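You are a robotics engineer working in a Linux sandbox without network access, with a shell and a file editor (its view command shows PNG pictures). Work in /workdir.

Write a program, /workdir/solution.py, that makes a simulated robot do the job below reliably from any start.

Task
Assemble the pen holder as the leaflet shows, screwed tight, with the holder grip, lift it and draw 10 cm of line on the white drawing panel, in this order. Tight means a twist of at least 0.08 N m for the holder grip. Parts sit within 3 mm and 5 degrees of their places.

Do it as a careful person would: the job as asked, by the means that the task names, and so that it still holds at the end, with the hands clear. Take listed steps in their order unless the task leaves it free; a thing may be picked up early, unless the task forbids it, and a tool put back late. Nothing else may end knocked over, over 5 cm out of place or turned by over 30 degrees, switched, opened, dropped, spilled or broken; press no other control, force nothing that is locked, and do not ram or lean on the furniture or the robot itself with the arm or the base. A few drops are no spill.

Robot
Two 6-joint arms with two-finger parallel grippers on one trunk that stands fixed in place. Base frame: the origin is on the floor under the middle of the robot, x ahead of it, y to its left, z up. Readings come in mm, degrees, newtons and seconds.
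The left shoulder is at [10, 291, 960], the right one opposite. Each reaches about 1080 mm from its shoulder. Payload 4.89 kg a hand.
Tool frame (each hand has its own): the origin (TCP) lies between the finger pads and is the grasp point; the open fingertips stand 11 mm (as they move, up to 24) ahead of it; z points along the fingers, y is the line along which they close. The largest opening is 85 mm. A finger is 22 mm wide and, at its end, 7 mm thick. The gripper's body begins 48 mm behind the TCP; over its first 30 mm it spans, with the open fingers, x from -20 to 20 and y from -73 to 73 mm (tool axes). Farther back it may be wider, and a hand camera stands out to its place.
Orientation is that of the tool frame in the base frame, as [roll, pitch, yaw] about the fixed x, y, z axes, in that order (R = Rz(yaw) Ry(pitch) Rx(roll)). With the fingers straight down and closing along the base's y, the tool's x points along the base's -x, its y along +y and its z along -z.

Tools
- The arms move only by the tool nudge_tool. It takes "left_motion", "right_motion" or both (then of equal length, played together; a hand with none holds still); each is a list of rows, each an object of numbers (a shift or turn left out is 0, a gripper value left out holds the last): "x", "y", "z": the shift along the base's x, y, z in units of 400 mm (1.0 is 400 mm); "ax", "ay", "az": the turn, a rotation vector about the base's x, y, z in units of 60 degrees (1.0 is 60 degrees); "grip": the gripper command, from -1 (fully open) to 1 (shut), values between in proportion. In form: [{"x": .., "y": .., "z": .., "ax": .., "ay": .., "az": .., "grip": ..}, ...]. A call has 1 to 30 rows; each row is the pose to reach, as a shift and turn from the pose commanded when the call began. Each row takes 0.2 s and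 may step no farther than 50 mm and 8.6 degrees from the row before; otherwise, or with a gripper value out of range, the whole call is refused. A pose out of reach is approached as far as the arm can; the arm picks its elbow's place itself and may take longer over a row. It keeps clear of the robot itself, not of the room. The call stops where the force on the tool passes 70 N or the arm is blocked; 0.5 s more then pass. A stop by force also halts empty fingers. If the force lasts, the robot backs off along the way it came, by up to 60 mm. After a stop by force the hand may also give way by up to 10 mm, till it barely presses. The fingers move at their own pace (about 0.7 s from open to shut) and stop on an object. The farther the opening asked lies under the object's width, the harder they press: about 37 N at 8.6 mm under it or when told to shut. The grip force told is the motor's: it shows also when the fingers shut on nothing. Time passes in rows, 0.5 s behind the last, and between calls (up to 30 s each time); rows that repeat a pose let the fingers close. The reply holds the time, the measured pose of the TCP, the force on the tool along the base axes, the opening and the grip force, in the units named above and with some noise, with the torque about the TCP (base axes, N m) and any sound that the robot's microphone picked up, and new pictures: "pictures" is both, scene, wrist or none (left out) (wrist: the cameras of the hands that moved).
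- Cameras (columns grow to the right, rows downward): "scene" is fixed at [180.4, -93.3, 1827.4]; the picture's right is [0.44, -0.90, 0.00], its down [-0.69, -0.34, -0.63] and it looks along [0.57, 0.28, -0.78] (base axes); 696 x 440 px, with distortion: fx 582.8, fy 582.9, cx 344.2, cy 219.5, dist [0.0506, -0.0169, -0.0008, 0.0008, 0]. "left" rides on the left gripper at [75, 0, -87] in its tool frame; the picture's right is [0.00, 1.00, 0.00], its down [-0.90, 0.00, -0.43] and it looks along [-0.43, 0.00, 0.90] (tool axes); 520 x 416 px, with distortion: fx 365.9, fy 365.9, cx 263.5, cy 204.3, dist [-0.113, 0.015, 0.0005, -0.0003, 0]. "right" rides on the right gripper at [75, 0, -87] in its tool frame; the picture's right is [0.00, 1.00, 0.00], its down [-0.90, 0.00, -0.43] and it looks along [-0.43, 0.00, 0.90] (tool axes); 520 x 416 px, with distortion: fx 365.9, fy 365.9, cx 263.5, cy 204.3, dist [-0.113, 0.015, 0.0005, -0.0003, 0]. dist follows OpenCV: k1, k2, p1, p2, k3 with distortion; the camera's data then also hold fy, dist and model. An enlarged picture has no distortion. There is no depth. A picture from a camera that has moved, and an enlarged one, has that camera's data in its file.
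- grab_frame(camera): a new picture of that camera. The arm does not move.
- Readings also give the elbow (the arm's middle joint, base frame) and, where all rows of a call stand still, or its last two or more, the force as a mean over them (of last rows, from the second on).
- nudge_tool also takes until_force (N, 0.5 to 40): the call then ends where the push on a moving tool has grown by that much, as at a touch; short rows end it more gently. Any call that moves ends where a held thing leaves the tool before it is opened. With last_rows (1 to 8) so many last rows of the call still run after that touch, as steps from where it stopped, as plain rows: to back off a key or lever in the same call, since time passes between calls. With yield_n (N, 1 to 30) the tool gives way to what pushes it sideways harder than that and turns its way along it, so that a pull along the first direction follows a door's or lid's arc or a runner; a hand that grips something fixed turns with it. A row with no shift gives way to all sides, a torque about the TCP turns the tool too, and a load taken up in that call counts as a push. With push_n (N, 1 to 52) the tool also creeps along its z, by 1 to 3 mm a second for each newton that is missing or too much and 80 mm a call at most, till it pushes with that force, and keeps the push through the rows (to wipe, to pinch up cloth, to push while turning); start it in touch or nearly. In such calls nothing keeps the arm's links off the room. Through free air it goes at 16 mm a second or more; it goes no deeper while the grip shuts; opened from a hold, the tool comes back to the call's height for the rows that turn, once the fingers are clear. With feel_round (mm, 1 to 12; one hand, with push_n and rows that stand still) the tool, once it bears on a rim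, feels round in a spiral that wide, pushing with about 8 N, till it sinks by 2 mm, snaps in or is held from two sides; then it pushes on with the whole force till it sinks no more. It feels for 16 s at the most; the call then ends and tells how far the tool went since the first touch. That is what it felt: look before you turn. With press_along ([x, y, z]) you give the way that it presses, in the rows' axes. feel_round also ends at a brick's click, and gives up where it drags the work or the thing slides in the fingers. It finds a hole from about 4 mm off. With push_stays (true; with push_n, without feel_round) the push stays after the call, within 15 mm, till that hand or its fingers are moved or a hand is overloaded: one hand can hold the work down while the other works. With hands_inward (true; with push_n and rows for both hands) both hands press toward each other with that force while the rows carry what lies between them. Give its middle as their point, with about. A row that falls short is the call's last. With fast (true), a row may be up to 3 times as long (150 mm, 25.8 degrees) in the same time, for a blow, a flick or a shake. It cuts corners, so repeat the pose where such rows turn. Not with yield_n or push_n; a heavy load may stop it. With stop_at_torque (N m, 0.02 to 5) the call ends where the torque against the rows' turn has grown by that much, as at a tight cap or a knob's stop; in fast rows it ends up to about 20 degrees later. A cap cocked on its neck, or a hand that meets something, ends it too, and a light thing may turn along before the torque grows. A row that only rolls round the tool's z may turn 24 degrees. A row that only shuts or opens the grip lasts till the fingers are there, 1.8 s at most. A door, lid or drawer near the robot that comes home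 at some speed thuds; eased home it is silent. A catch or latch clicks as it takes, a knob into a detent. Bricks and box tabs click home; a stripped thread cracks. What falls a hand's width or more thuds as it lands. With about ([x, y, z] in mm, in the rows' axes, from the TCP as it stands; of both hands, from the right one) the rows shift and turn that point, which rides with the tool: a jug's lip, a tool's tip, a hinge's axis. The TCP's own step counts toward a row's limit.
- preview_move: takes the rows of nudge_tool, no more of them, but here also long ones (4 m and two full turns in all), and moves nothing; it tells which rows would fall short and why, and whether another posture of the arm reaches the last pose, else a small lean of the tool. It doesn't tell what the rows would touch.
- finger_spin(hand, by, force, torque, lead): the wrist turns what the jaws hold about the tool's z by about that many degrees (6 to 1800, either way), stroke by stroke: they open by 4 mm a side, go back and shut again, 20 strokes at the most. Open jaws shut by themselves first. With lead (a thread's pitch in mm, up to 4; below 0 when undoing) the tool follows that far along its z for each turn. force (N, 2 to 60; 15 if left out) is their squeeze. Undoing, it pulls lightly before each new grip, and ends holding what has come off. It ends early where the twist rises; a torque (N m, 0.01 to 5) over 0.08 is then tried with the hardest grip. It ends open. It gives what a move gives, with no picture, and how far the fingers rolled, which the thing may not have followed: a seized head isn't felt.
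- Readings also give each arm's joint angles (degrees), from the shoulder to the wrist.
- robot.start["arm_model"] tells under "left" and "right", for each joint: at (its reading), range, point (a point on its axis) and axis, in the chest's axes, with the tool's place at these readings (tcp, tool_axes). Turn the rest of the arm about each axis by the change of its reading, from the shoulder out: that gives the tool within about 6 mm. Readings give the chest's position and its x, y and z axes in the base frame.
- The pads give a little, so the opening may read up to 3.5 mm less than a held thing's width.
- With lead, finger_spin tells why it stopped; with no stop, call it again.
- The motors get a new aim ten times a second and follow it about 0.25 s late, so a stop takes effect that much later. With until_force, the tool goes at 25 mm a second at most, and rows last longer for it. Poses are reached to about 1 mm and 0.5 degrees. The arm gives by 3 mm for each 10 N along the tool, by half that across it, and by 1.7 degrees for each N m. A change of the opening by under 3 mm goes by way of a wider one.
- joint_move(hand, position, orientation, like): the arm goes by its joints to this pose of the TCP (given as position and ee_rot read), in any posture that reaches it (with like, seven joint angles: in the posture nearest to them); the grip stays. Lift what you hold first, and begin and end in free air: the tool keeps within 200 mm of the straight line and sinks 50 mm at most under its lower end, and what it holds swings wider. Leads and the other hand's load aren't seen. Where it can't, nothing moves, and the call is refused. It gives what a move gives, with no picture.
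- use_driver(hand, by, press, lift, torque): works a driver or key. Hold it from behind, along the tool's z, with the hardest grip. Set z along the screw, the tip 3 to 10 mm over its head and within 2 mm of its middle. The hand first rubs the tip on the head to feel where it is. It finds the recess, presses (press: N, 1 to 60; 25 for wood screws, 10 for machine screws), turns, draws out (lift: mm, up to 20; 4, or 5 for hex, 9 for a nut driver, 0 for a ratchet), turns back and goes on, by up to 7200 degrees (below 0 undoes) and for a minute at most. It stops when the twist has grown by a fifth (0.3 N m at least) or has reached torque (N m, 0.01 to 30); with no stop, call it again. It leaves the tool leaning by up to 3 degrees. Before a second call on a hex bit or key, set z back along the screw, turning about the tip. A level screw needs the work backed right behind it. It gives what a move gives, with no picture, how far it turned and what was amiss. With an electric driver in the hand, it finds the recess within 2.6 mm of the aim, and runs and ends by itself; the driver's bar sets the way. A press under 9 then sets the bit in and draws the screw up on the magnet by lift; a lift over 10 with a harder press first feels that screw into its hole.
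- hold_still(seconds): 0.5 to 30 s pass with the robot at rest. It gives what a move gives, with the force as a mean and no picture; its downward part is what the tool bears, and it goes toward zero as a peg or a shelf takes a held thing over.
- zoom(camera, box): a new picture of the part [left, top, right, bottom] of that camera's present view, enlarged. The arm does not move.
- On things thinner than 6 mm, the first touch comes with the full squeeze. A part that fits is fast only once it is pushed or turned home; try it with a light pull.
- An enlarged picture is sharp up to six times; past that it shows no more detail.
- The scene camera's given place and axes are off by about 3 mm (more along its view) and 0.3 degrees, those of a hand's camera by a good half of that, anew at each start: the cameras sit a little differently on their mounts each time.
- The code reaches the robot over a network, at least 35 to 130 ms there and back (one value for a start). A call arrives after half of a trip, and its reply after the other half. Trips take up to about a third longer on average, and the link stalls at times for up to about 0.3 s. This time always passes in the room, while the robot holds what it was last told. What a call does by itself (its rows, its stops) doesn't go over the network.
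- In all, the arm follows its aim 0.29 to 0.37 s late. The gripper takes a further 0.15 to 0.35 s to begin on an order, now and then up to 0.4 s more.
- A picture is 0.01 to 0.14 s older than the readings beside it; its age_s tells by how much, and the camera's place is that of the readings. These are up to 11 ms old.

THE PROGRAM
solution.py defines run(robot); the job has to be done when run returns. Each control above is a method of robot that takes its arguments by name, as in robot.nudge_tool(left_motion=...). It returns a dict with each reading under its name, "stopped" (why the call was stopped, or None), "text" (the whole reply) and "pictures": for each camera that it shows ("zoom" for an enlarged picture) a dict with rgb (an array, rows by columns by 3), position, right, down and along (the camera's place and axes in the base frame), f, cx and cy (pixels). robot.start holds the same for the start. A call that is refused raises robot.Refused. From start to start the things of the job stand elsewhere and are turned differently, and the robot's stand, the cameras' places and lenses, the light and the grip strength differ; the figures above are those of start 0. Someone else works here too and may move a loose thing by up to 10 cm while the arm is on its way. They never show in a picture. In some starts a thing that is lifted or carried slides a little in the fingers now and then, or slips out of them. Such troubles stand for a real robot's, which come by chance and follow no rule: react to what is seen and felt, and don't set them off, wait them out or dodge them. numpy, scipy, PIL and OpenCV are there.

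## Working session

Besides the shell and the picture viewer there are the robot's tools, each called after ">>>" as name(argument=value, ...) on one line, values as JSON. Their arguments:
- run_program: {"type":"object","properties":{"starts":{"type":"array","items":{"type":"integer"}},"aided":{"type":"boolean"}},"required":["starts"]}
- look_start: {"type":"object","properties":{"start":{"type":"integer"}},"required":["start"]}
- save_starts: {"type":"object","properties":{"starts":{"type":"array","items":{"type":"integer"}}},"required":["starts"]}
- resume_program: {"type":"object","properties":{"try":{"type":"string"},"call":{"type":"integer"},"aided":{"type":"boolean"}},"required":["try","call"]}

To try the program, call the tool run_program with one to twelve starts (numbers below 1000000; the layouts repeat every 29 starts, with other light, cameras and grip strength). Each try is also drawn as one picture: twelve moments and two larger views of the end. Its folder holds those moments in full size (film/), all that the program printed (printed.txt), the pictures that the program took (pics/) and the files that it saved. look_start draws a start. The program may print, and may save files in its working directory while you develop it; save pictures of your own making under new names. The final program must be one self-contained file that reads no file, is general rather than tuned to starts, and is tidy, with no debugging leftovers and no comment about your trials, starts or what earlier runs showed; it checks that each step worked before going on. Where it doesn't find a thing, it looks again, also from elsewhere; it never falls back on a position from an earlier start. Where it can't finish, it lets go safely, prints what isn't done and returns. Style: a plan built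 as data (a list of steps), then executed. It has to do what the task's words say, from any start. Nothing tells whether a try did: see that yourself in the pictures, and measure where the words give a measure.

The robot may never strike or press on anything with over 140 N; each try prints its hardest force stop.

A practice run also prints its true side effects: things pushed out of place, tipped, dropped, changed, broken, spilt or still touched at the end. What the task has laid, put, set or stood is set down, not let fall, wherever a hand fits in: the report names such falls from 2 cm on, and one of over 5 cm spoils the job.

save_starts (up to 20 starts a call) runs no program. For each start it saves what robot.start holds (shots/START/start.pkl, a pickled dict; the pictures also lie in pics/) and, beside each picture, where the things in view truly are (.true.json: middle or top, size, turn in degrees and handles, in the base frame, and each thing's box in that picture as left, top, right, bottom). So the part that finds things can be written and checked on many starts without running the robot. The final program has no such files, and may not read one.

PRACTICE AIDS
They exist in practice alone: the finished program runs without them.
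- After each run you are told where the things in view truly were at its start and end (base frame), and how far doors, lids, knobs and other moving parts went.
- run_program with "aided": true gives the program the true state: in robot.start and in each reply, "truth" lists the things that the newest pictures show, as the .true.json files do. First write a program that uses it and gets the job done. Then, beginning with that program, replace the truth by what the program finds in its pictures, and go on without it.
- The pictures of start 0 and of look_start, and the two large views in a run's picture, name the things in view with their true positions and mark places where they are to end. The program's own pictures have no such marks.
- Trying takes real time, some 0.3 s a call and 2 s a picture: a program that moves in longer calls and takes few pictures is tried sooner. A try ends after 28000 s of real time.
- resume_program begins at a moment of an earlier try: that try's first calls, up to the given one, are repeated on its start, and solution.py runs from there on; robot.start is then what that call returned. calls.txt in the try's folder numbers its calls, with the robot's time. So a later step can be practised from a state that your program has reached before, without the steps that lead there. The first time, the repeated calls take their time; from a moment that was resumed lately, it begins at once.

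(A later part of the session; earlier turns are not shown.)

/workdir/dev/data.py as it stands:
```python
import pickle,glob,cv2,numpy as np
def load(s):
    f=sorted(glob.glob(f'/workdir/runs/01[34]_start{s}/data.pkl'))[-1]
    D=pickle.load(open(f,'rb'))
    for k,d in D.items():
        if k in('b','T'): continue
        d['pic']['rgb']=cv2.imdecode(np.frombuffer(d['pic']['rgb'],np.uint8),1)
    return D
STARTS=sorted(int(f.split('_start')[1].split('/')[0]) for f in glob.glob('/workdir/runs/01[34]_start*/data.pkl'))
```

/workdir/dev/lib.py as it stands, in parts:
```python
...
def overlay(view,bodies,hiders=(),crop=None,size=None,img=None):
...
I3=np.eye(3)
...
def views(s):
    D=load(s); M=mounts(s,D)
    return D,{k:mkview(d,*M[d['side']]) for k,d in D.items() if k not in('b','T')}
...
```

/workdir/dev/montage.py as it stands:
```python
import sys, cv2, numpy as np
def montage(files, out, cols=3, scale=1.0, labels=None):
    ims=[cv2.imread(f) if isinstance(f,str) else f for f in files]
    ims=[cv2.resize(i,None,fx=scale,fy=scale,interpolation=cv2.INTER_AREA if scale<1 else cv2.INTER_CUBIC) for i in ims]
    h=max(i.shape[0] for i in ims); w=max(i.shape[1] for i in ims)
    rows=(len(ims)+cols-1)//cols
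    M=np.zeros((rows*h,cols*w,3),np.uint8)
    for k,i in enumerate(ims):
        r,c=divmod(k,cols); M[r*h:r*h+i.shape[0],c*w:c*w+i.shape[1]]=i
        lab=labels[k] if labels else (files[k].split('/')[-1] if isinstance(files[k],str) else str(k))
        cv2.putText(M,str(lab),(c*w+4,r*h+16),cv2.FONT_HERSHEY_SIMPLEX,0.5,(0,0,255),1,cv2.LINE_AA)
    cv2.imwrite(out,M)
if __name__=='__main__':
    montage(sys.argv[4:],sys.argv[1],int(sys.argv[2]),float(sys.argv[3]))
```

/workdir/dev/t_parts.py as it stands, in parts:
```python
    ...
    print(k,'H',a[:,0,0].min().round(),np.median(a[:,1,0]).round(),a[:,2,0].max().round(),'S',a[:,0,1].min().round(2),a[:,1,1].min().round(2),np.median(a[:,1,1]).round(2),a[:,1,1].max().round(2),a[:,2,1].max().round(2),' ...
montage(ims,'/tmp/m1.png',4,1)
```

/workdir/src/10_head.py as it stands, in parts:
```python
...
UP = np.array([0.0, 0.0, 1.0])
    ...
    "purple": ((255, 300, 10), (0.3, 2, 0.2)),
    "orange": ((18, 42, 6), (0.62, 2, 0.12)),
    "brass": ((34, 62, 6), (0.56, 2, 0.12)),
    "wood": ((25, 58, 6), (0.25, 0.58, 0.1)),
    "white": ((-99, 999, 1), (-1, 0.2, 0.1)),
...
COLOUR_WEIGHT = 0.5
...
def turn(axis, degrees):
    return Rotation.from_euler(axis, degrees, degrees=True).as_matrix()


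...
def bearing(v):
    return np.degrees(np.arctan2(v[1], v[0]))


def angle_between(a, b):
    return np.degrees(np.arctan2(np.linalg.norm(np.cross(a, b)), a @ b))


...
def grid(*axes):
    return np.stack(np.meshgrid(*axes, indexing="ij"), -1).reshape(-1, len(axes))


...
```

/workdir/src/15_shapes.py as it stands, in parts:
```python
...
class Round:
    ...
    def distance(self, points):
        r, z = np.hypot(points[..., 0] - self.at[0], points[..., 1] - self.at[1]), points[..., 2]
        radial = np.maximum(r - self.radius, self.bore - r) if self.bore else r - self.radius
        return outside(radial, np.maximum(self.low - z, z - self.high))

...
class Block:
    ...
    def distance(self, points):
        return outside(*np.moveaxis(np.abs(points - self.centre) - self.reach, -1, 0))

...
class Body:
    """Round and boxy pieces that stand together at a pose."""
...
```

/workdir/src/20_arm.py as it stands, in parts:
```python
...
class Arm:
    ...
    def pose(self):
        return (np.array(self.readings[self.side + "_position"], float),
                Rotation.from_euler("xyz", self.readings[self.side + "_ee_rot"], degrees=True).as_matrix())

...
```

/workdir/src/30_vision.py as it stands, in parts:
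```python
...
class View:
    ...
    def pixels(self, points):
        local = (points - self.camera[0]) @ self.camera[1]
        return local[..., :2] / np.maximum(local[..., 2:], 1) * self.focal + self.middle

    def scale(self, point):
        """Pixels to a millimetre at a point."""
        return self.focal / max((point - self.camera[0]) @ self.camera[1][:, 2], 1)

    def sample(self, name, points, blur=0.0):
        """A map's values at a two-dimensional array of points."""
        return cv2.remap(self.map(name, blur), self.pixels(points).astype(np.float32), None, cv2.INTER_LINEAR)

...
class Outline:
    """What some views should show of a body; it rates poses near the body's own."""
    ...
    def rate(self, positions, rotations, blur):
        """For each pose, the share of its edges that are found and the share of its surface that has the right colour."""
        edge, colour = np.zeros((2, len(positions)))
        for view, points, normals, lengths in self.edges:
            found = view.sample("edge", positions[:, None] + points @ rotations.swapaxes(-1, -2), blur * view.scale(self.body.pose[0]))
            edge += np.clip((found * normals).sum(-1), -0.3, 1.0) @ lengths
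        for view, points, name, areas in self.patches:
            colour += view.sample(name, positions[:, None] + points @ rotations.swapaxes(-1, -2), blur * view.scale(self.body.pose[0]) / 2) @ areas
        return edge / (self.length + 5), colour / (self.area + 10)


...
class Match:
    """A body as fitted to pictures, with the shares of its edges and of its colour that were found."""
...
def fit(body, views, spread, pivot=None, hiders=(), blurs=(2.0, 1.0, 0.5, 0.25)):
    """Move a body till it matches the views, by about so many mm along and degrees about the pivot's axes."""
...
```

View /tmp/m3.png

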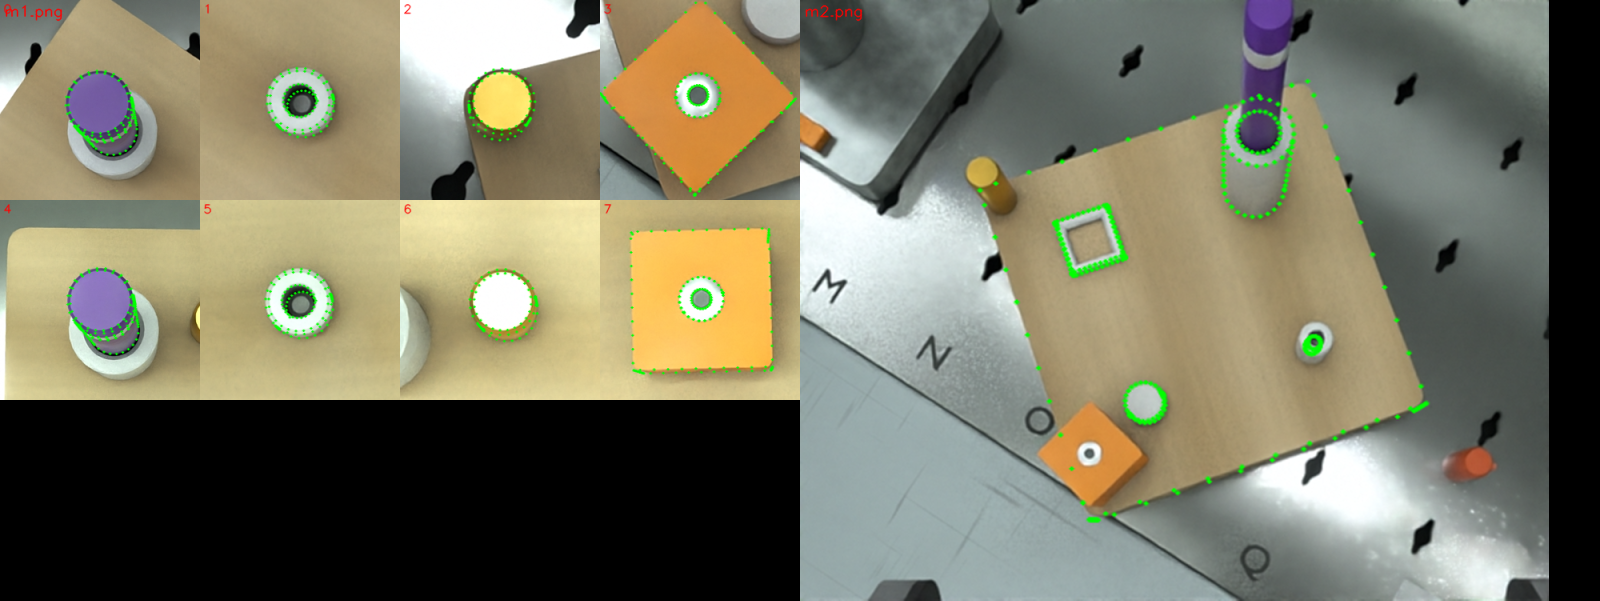

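```bash
cd /workdir
python3 - <<'E'
p='/workdir/src/10_head.py'; s=open(p).read()
s=s.replace('"orange": ((18, 42, 6), (0.62, 2, 0.12))','"orange": ((18, 37, 6), (0.54, 2, 0.12))').replace('"brass": ((34, 62, 6), (0.56, 2, 0.12))','"brass": ((32, 62, 5), (0.48, 2, 0.1))').replace('"wood": ((25, 58, 6), (0.25, 0.58, 0.1))','"wood": ((23, 42, 6), (0.2, 0.48, 0.1))')
open(p,'w').write(s)
p='/workdir/src/30_vision.py'; s=open(p).read()
s=s.replace("edge / (self.length + 5), colour / (self.area + 10)","edge / (self.length + 15), colour / (self.area + 20)")
s+='''
def search(pieces, middle, colour, attitudes, spots, views, blur, keep=4):
    """The most likely poses of a body that has its middle at one of the spots."""
    tint = [np.concatenate([view.sample(colour, batch[None], 3 * blur * view.scale(batch[0]))[0]
                            for batch in np.array_split(spots, len(spots) // 20000 + 1)]) for view in views]
    spots = spots[(np.min(tint, 0) > 0.05) & (np.mean(tint, 0) > 0.2)]
    tiles, found = np.unique(np.floor(spots / (45 * blur)), axis=0, return_inverse=True)[1].ravel(), []
    for tile in np.unique(tiles):
        here = []
        for R in attitudes:
            positions = spots[tiles == tile] - R @ middle
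            edge, tone = Outline(Body(pieces, (positions.mean(0), R)), views).rate(positions, R[None], blur)
            best = np.argmax(edge + COLOUR_WEIGHT * tone)
            here.append(Match(Body(pieces, (positions[best], R)), edge[best], tone[best]))
        found += sorted(here, key=lambda match: -match.merit)[:keep]
    return [match.body for match in sorted(found, key=lambda match: -match.merit)[:keep]]


def best_of(matches):
    return max(matches, key=lambda match: match.merit, default=Match(None, 0.0, 0.0))


def around(point, reach, step):
    return point + grid(np.arange(-reach, reach + 1, step), np.arange(-reach, reach + 1, step), [0.0])

'''
open(p,'w').write(s)
E
cat > src/35_find.py <<'E'

# ---------------------------------------------------------------- finding things

@dataclass(frozen=True)
class Part:
    """A loose part. Its frame has its origin in the end that goes down, and z along it."""
    name: str
    pieces: tuple
    colour: str
    length: float
    width: float
    bite: float
    square: bool = False
    reversible: bool = False

    @property
    def middle(self):
        return UP * self.length / 2

    def centre(self, pose):
        return pose[0] + pose[1] @ self.middle

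    def rests(self):
        """The ways it can stand or lie, each as the height of its middle and its attitudes."""
        yaws = np.arange(0, 90, 15) if self.square else [0]
        standing = [turn("z", yaw) @ turn("y", flip) for yaw in yaws for flip in ((0, 180) if self.square else (0,))]
        lying = [turn("z", yaw) @ turn("y", 90) for yaw in np.arange(0, 180 if self.reversible else 360, 15)]
        return [(self.length / 2, standing), (self.width / 2, lying)]


def find_barrel(views):
    spots = grid(np.arange(450, 1000, 4.0), np.arange(-350, 450, 4.0), np.arange(900, 1080, 8.0))
    bodies = search(BARREL, -45 * UP, "blue", [np.eye(3)], spots, views, 3.0)
    return best_of(fit(body, views, [3, 3, 8, 0, 0, 0], blurs=(3, 1.5, 1)) for body in bodies)


def find_board(views, near, reach):
    attitudes = [turn("z", yaw) for yaw in range(0, 90, 10)]
    slab = best_of(fit(body, views, [5, 5, 0, 0, 0, 5], blurs=(4, 2))
                   for body in search(BOARD[:1], 0 * UP, "wood", attitudes, around(near, reach, 5.0), views, 5.0, keep=2))
    if slab.body is None:
        return slab
    p, R = slab.body.pose
    return best_of(fit(Body(BOARD, (p, R @ turn("z", yaw))), views, [1.5, 1.5, 0.5, 0, 0, 1], blurs=(1, 0.5))
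                   for yaw in range(0, 360, 90))


def refine(part, pose, views, hiders=()):
    """Fit a part as resting flat, or as propped up on something if that matches clearly better."""
    wide = max(1.0, part.length / 40)
    pivot = (part.centre(pose), np.eye(3))
    flat = fit(Body(part.pieces, pose), views, [2 * wide, 2 * wide, 1, 0, 0, 7], pivot, hiders, (1.5 * wide, 0.7 * wide, 0.35))
    pivot = (part.centre(flat.body.pose), np.eye(3))
    propped = fit(flat.body, views, [1.5, 1.5, 3, 9, 9, 3], pivot, hiders, (1.5, 1.0, 0.7, 0.35))
    return propped if propped.merit > flat.merit + 0.04 else flat


def find_part(part, views, floor, bodies):
    """The best match for a part that rests at one of the points of the floor, beside the known bodies."""
    blur, matches = max(1.0, part.length / 30), []
    for height, attitudes in part.rests():
        spots = floor + height * UP
        spots = spots[np.min([body.distance(spots) for body in bodies], 0) > -3]
        if len(spots):
            matches += [refine(part, body.pose, views, bodies)
                        for body in search(part.pieces, part.middle, part.colour, attitudes, spots, views, blur, keep=3)]
    return matches

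E
cat > dev/t_find.py <<'E'
from lib import *
import time
np.set_printoptions(precision=1,suppress=True,linewidth=200)
PARTS={'refill':Part('felt refill',REFILL,'purple',100,12,12),'spacer':Part('spacer',SPACER,'white',16,12,7,reversible=True),'weight':Part('brass weight',WEIGHT,'brass',24,12,10,reversible=True),'grip':Part('holder grip',GRIP,'orange',25,25,12,square=True)}
for s in [int(a) for a in sys.argv[1:]] or STARTS:
    D,V=views(s); T=D['T']; t0=time.time()
    S=[V['survey_left'],V['survey_right']]
    b=find_barrel(S); t1=time.time()
    bd=find_board(S,b.body.pose[0]+[0,-150,-134],300); t2=time.time()
    B=[V['board_z0'],V['board_z1']]
    bd2=find_board(B,bd.body.pose[0],110); t3=time.time()
    t=T['pen holder parts board']; R=turn('z',t['yaw']+90); p=np.array([*T['felt refill']['centre'][:2],902.])-R@[32,32,0]
    print(s,'barrel',b.body.pose[0]-D['b'],'%.2f %.2f'%(b.edge,b.colour),'board',bd.body.pose[0]-p,'%.2f %.2f'%(bd.edge,bd.colour),bd2.body.pose[0]-p,round(bearing(bd2.body.pose[1].T@R[:,0])),'%.2f %.2f'%(bd2.edge,bd2.colour),'t %.1f %.1f %.1f'%(t1-t0,t2-t1,t3-t2))
    bd=bd2.body
    line=''
    for n,part in PARTS.items():
        t0=time.time()
        fl=around(bd.pose[0],110 if n=='spacer' else 80,1.5 if n!='refill' else 3); on=(np.abs((fl-bd.pose[0])@bd.pose[1])[:,:2]<66).all(1); fl[~on,2]-=22
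        M=find_part(part,B,fl,[bd]); c=np.array(T[part.name]['centre'])
        good=[m for m in M if np.linalg.norm(part.centre(m.body.pose)-c)<5]; bad=[m for m in M if not any(m is g for g in good)]
        g,w=best_of(good),best_of(bad)
        line+='  %s %s tilt %d/%d e%.2f c%.2f | e%.2f c%.2f%s %.0fs'%(n[:3],part.centre(g.body.pose)-c if g.body else None,angle_between(g.body.pose[1][:,2],UP) if g.body else 0,T[part.name]['tilt'],g.edge,g.colour,w.edge,w.colour,' WRONG' if w.merit>g.merit else '',time.time()-t0)
    print(line,flush=True)
E
cd dev && (timeout 560 python3 t_find.py 0 3 5 11 12 > /tmp/a.txt & timeout 560 python3 t_find.py 16 17 20 22 27 > /tmp/b.txt; wait); cat /tmp/a.txt /tmp/b.txt
```

```text
0 barrel [ 0.4 -0.2  0.2] 0.49 0.73 board [-0.9 -0.4 -0. ] 0.54 0.78 [ 0.1  0.4 -0.2] 0 0.72 0.92 t 0.4 0.8 0.7
  ref [-0.1  0.6 -0.1] tilt 0/0 e0.68 c0.64 | e0.00 c0.00 1s  spa [ 0.9 -0.2 -0.4] tilt 7/0 e0.63 c0.69 | e0.39 c0.95 5s  wei [ 0.6  0.4 -0.4] tilt 0/0 e0.72 c0.76 | e0.25 c0.47 1s  gri [0.5 0.2 0. ] tilt 89/0 e0.83 c0.82 | e0.00 c0.00 3s
3 barrel [ 2.4 -0.5  1.6] 0.48 0.75 board [-1.6 -0.5  1.1] 0.42 0.83 [-0.1  1.4  0. ] 0 0.58 0.91 t 0.4 0.8 0.8
  ref [ 0.1  0.9 -0.5] tilt 0/0 e0.65 c0.79 | e0.12 c0.35 2s  spa [ 0.3  0.8 -0.8] tilt 0/0 e0.67 c0.71 | e0.57 c0.95 WRONG 5s  wei [ 0.1  0.2 -0.3] tilt 0/0 e0.69 c0.48 | e0.00 c0.00 1s  gri [ 0.5  1.  -0. ] tilt 89/0 e0.83 c0.90 | e0.00 c0.00 3s
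5 barrel [-0.9 -1.4  0. ] 0.50 0.78 board [-1.3 -1.6  0.1] 0.54 0.84 [ 0.8  0.1 -0.5] 0 0.66 0.91 t 0.4 0.9 0.8
  ref [1.6 0.6 0.4] tilt 1/0 e0.71 c0.77 | e0.14 c0.37 2s  spa [ 0.3  0.8 -1. ] tilt 0/0 e0.62 c0.72 | e0.30 c0.95 5s  wei [ 0.5 -0.  -0.6] tilt 0/0 e0.70 c0.72 | e0.39 c0.78 1s  gri [ 0.5  0.1 -0.3] tilt 0/0 e0.74 c0.59 | e0.00 c0.00 3s
11 barrel [-0.7 -1.   0.9] 0.52 0.80 board [-0.9 -0.6  0.8] 0.57 0.85 [ 1.1 -0.1 -0.1] 0 0.69 0.94 t 0.5 0.8 0.8
  ref [ 0.9  0.2 -0.3] tilt 0/0 e0.70 c0.74 | e0.11 c0.35 2s  spa [ 0.7 -0.4 -1.4] tilt 89/90 e0.50 c0.88 | e0.49 c0.83 5s  wei [ 0.4 -0.3 -0.7] tilt 0/0 e0.65 c0.43 | e0.19 c0.33 1s  gri [ 0.2 -0.1  0.3] tilt 89/0 e0.83 c0.88 | e0.00 c0.00 3s
12 barrel [-2.3 -0.9 -0.5] 0.45 0.76 board [-2.  -0.2 -0.5] 0.56 0.76 [ 0.4 -0.1 -0.5] 0 0.66 0.89 t 0.4 0.9 0.8
  ref [ 0.4  0.1 -0.6] tilt 0/0 e0.72 c0.65 | e0.09 c0.40 2s  spa [ 0.7 -0.3 -0.8] tilt 0/0 e0.68 c0.65 | e0.55 c0.81 5s  wei [ 0.7  0.3 -1.2] tilt 0/0 e0.66 c0.65 | e0.24 c0.43 1s  gri [ 0.4 -0.1 -1.4] tilt 6/7 e0.71 c0.89 | e0.00 c0.00 3s
16 barrel [ 1.6 -1.3 -0.6] 0.47 0.76 board [ 0.4 -0.5 -0.6] 0.59 0.85 [-0.3  0.6 -0.8] 1 0.69 0.90 t 0.5 0.8 0.8
  ref [ 0.3  0.4 -0.5] tilt 0/0 e0.70 c0.68 | e0.08 c0.39 2s  spa [ 0.5 -0.2 -0.8] tilt 89/90 e0.44 c0.95 | e0.45 c0.84 5s  wei [ 0.2 -0.6 -0.9] tilt 0/0 e0.74 c0.73 | e0.33 c0.46 1s  gri [-0.6 -0.4 -0.4] tilt 89/0 e0.72 c0.78 | e0.00 c0.00 3s
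17 barrel [ 1.   0.  -0.5] 0.50 0.78 board [ 0.2 -0.1 -1. ] 0.59 0.84 [ 0.8  0.4 -0.7] 0 0.77 0.89 t 0.5 0.9 0.8
  ref [ 0.6 -0.   0.5] tilt 0/0 e0.72 c0.72 | e0.19 c0.18 2s  spa [0.2 0.3 0. ] tilt 0/0 e0.70 c0.72 | e0.44 c0.94 5s  wei [ 0.8  0.6 -0.6] tilt 0/0 e0.67 c0.58 | e0.19 c0.49 1s  gri [ 0.1  0.2 -0.3] tilt 90/13 e0.87 c0.90 | e0.00 c0.00 3s
20 barrel [ 0.2 -1.7 -0.8] 0.53 0.80 board [-0.7 -1.7 -0.5] 0.56 0.85 [ 0.4  0.1 -0.7] 0 0.66 0.92 t 0.4 0.9 0.8
  ref [ 0.7 -0.3 -0. ] tilt 0/0 e0.72 c0.71 | e0.10 c0.38 2s  spa [-0.1  0.3 -0.9] tilt 0/0 e0.67 c0.64 | e0.47 c0.93 5s  wei [-0.  -0.3 -0.3] tilt 0/0 e0.60 c0.81 | e0.21 c0.55 0s  gri [-0.3  0.6 -2.9] tilt 169/12 e0.60 c0.84 | e0.53 c0.86 2s
22 barrel [ 0.8 -0.7  0.7] 0.54 0.79 board [ 1.6 -0.2  0.5] 0.54 0.78 [ 0.1 -0.  -0.5] 0 0.75 0.91 t 0.4 0.8 0.8
  ref [ 0.5 -0.  -0.9] tilt 0/0 e0.73 c0.80 | e0.13 c0.40 2s  spa [-0.6 -0.2 -1.2] tilt 0/0 e0.65 c0.63 | e0.58 c0.95 WRONG 5s  wei [ 0.1 -0.8 -1.5] tilt 0/0 e0.68 c0.73 | e0.17 c0.50 1s  gri [-0.5  0.6 -1.3] tilt 11/15 e0.69 c0.87 | e0.00 c0.00 3s
27 barrel [ 0.2 -0.6  0.9] 0.51 0.76 board [-0.8  0.1  0.7] 0.52 0.87 [-0.7 -0.5 -0. ] 0 0.62 0.93 t 0.5 0.9 0.8
  ref [-0.5 -0.3  0.1] tilt 0/0 e0.68 c0.67 | e0.12 c0.34 2s  spa [-0.7 -0.3  0.6] tilt 0/0 e0.67 c0.71 | e0.51 c0.95 5s  wei [-0.4 -0.2  0.9] tilt 89/90 e0.55 c0.90 | e0.30 c0.89 1s  gri [-0.5  0.3  1.2] tilt 89/0 e0.73 c0.80 | e0.00 c0.00 2s
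```

```bash
cd /workdir && cat > dev/t_panel.py <<'E'
from lib import *
np.set_printoptions(precision=2,suppress=True,linewidth=200)
ims=[]
def ortho(v,c,hx,hy,k):
    xs=np.arange(-hx,hx,1/k); ys=np.arange(-hy,hy,1/k)
    P=(c+grid(xs,ys,[0.])).reshape(len(xs),len(ys),3)
    return cv2.remap(v.rgb,v.pixels(P).astype(np.float32),None,cv2.INTER_CUBIC).clip(0,255).astype(np.uint8)[...,::-1].copy()
D,V=views(3); c=D['b']+[60,245,-151]
o=ortho(V['panel_z'],c,120,190,2.5)
for x in range(-100,101,20): cv2.line(o,(0,int((x+120)*2.5)),(12,int((x+120)*2.5)),(0,0,255)); cv2.putText(o,str(x),(14,int((x+120)*2.5)+4),0,0.35,(0,0,255))
for y in range(-180,181,20): cv2.line(o,(int((y+190)*2.5),0),(int((y+190)*2.5),12),(0,0,255)); cv2.putText(o,str(y),(int((y+190)*2.5)-10,24),0,0.35,(0,0,255))
R=[]
for s in STARTS:
    D,V=views(s); b=Body(BARREL,(D['b'].astype(float),I3))
    m=fit(b,[V['top0'],V['side']],[2,2,2,.3,.3,0]); t=fit(b,[V['top0']],[2,2,0,0,0,0]); u=fit(t.body,[V['side']],[2,2,0,0,0,0],pivot=(t.body.pose[0],V['side'].camera[1]))
    R.append([*(m.body.pose[0]-D['b']),m.edge,m.colour,*(t.body.pose[0]-D['b'])[:2],t.edge,*((u.body.pose[0]-t.body.pose[0])@V['side'].camera[1])[:2],u.edge])
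    if s==3: ims=[overlay(V[k],[m.body],crop=(b.pose[0]-5*UP,16),size=300) for k in('top0','side')]
R=np.array(R); print(R.mean(0),R.std(0),R.min(0),R.max(0),sep='\n')
cv2.imwrite('/tmp/m1.png',np.hstack([o,np.vstack(ims)]))
E
cd dev && python3 t_panel.py
```

```text
[-0.02 -0.14 -0.16  0.89  0.75 -0.15 -0.26  0.9   0.22  0.08  0.83]
[0.19 0.26 0.45 0.01 0.02 0.14 0.2  0.01 0.39 0.36 0.02]
[-0.24 -0.58 -1.18  0.87  0.72 -0.37 -0.73  0.87 -0.3  -0.4   0.8 ]
[0.46 0.34 0.55 0.9  0.79 0.06 0.08 0.92 0.83 0.77 0.86]
```

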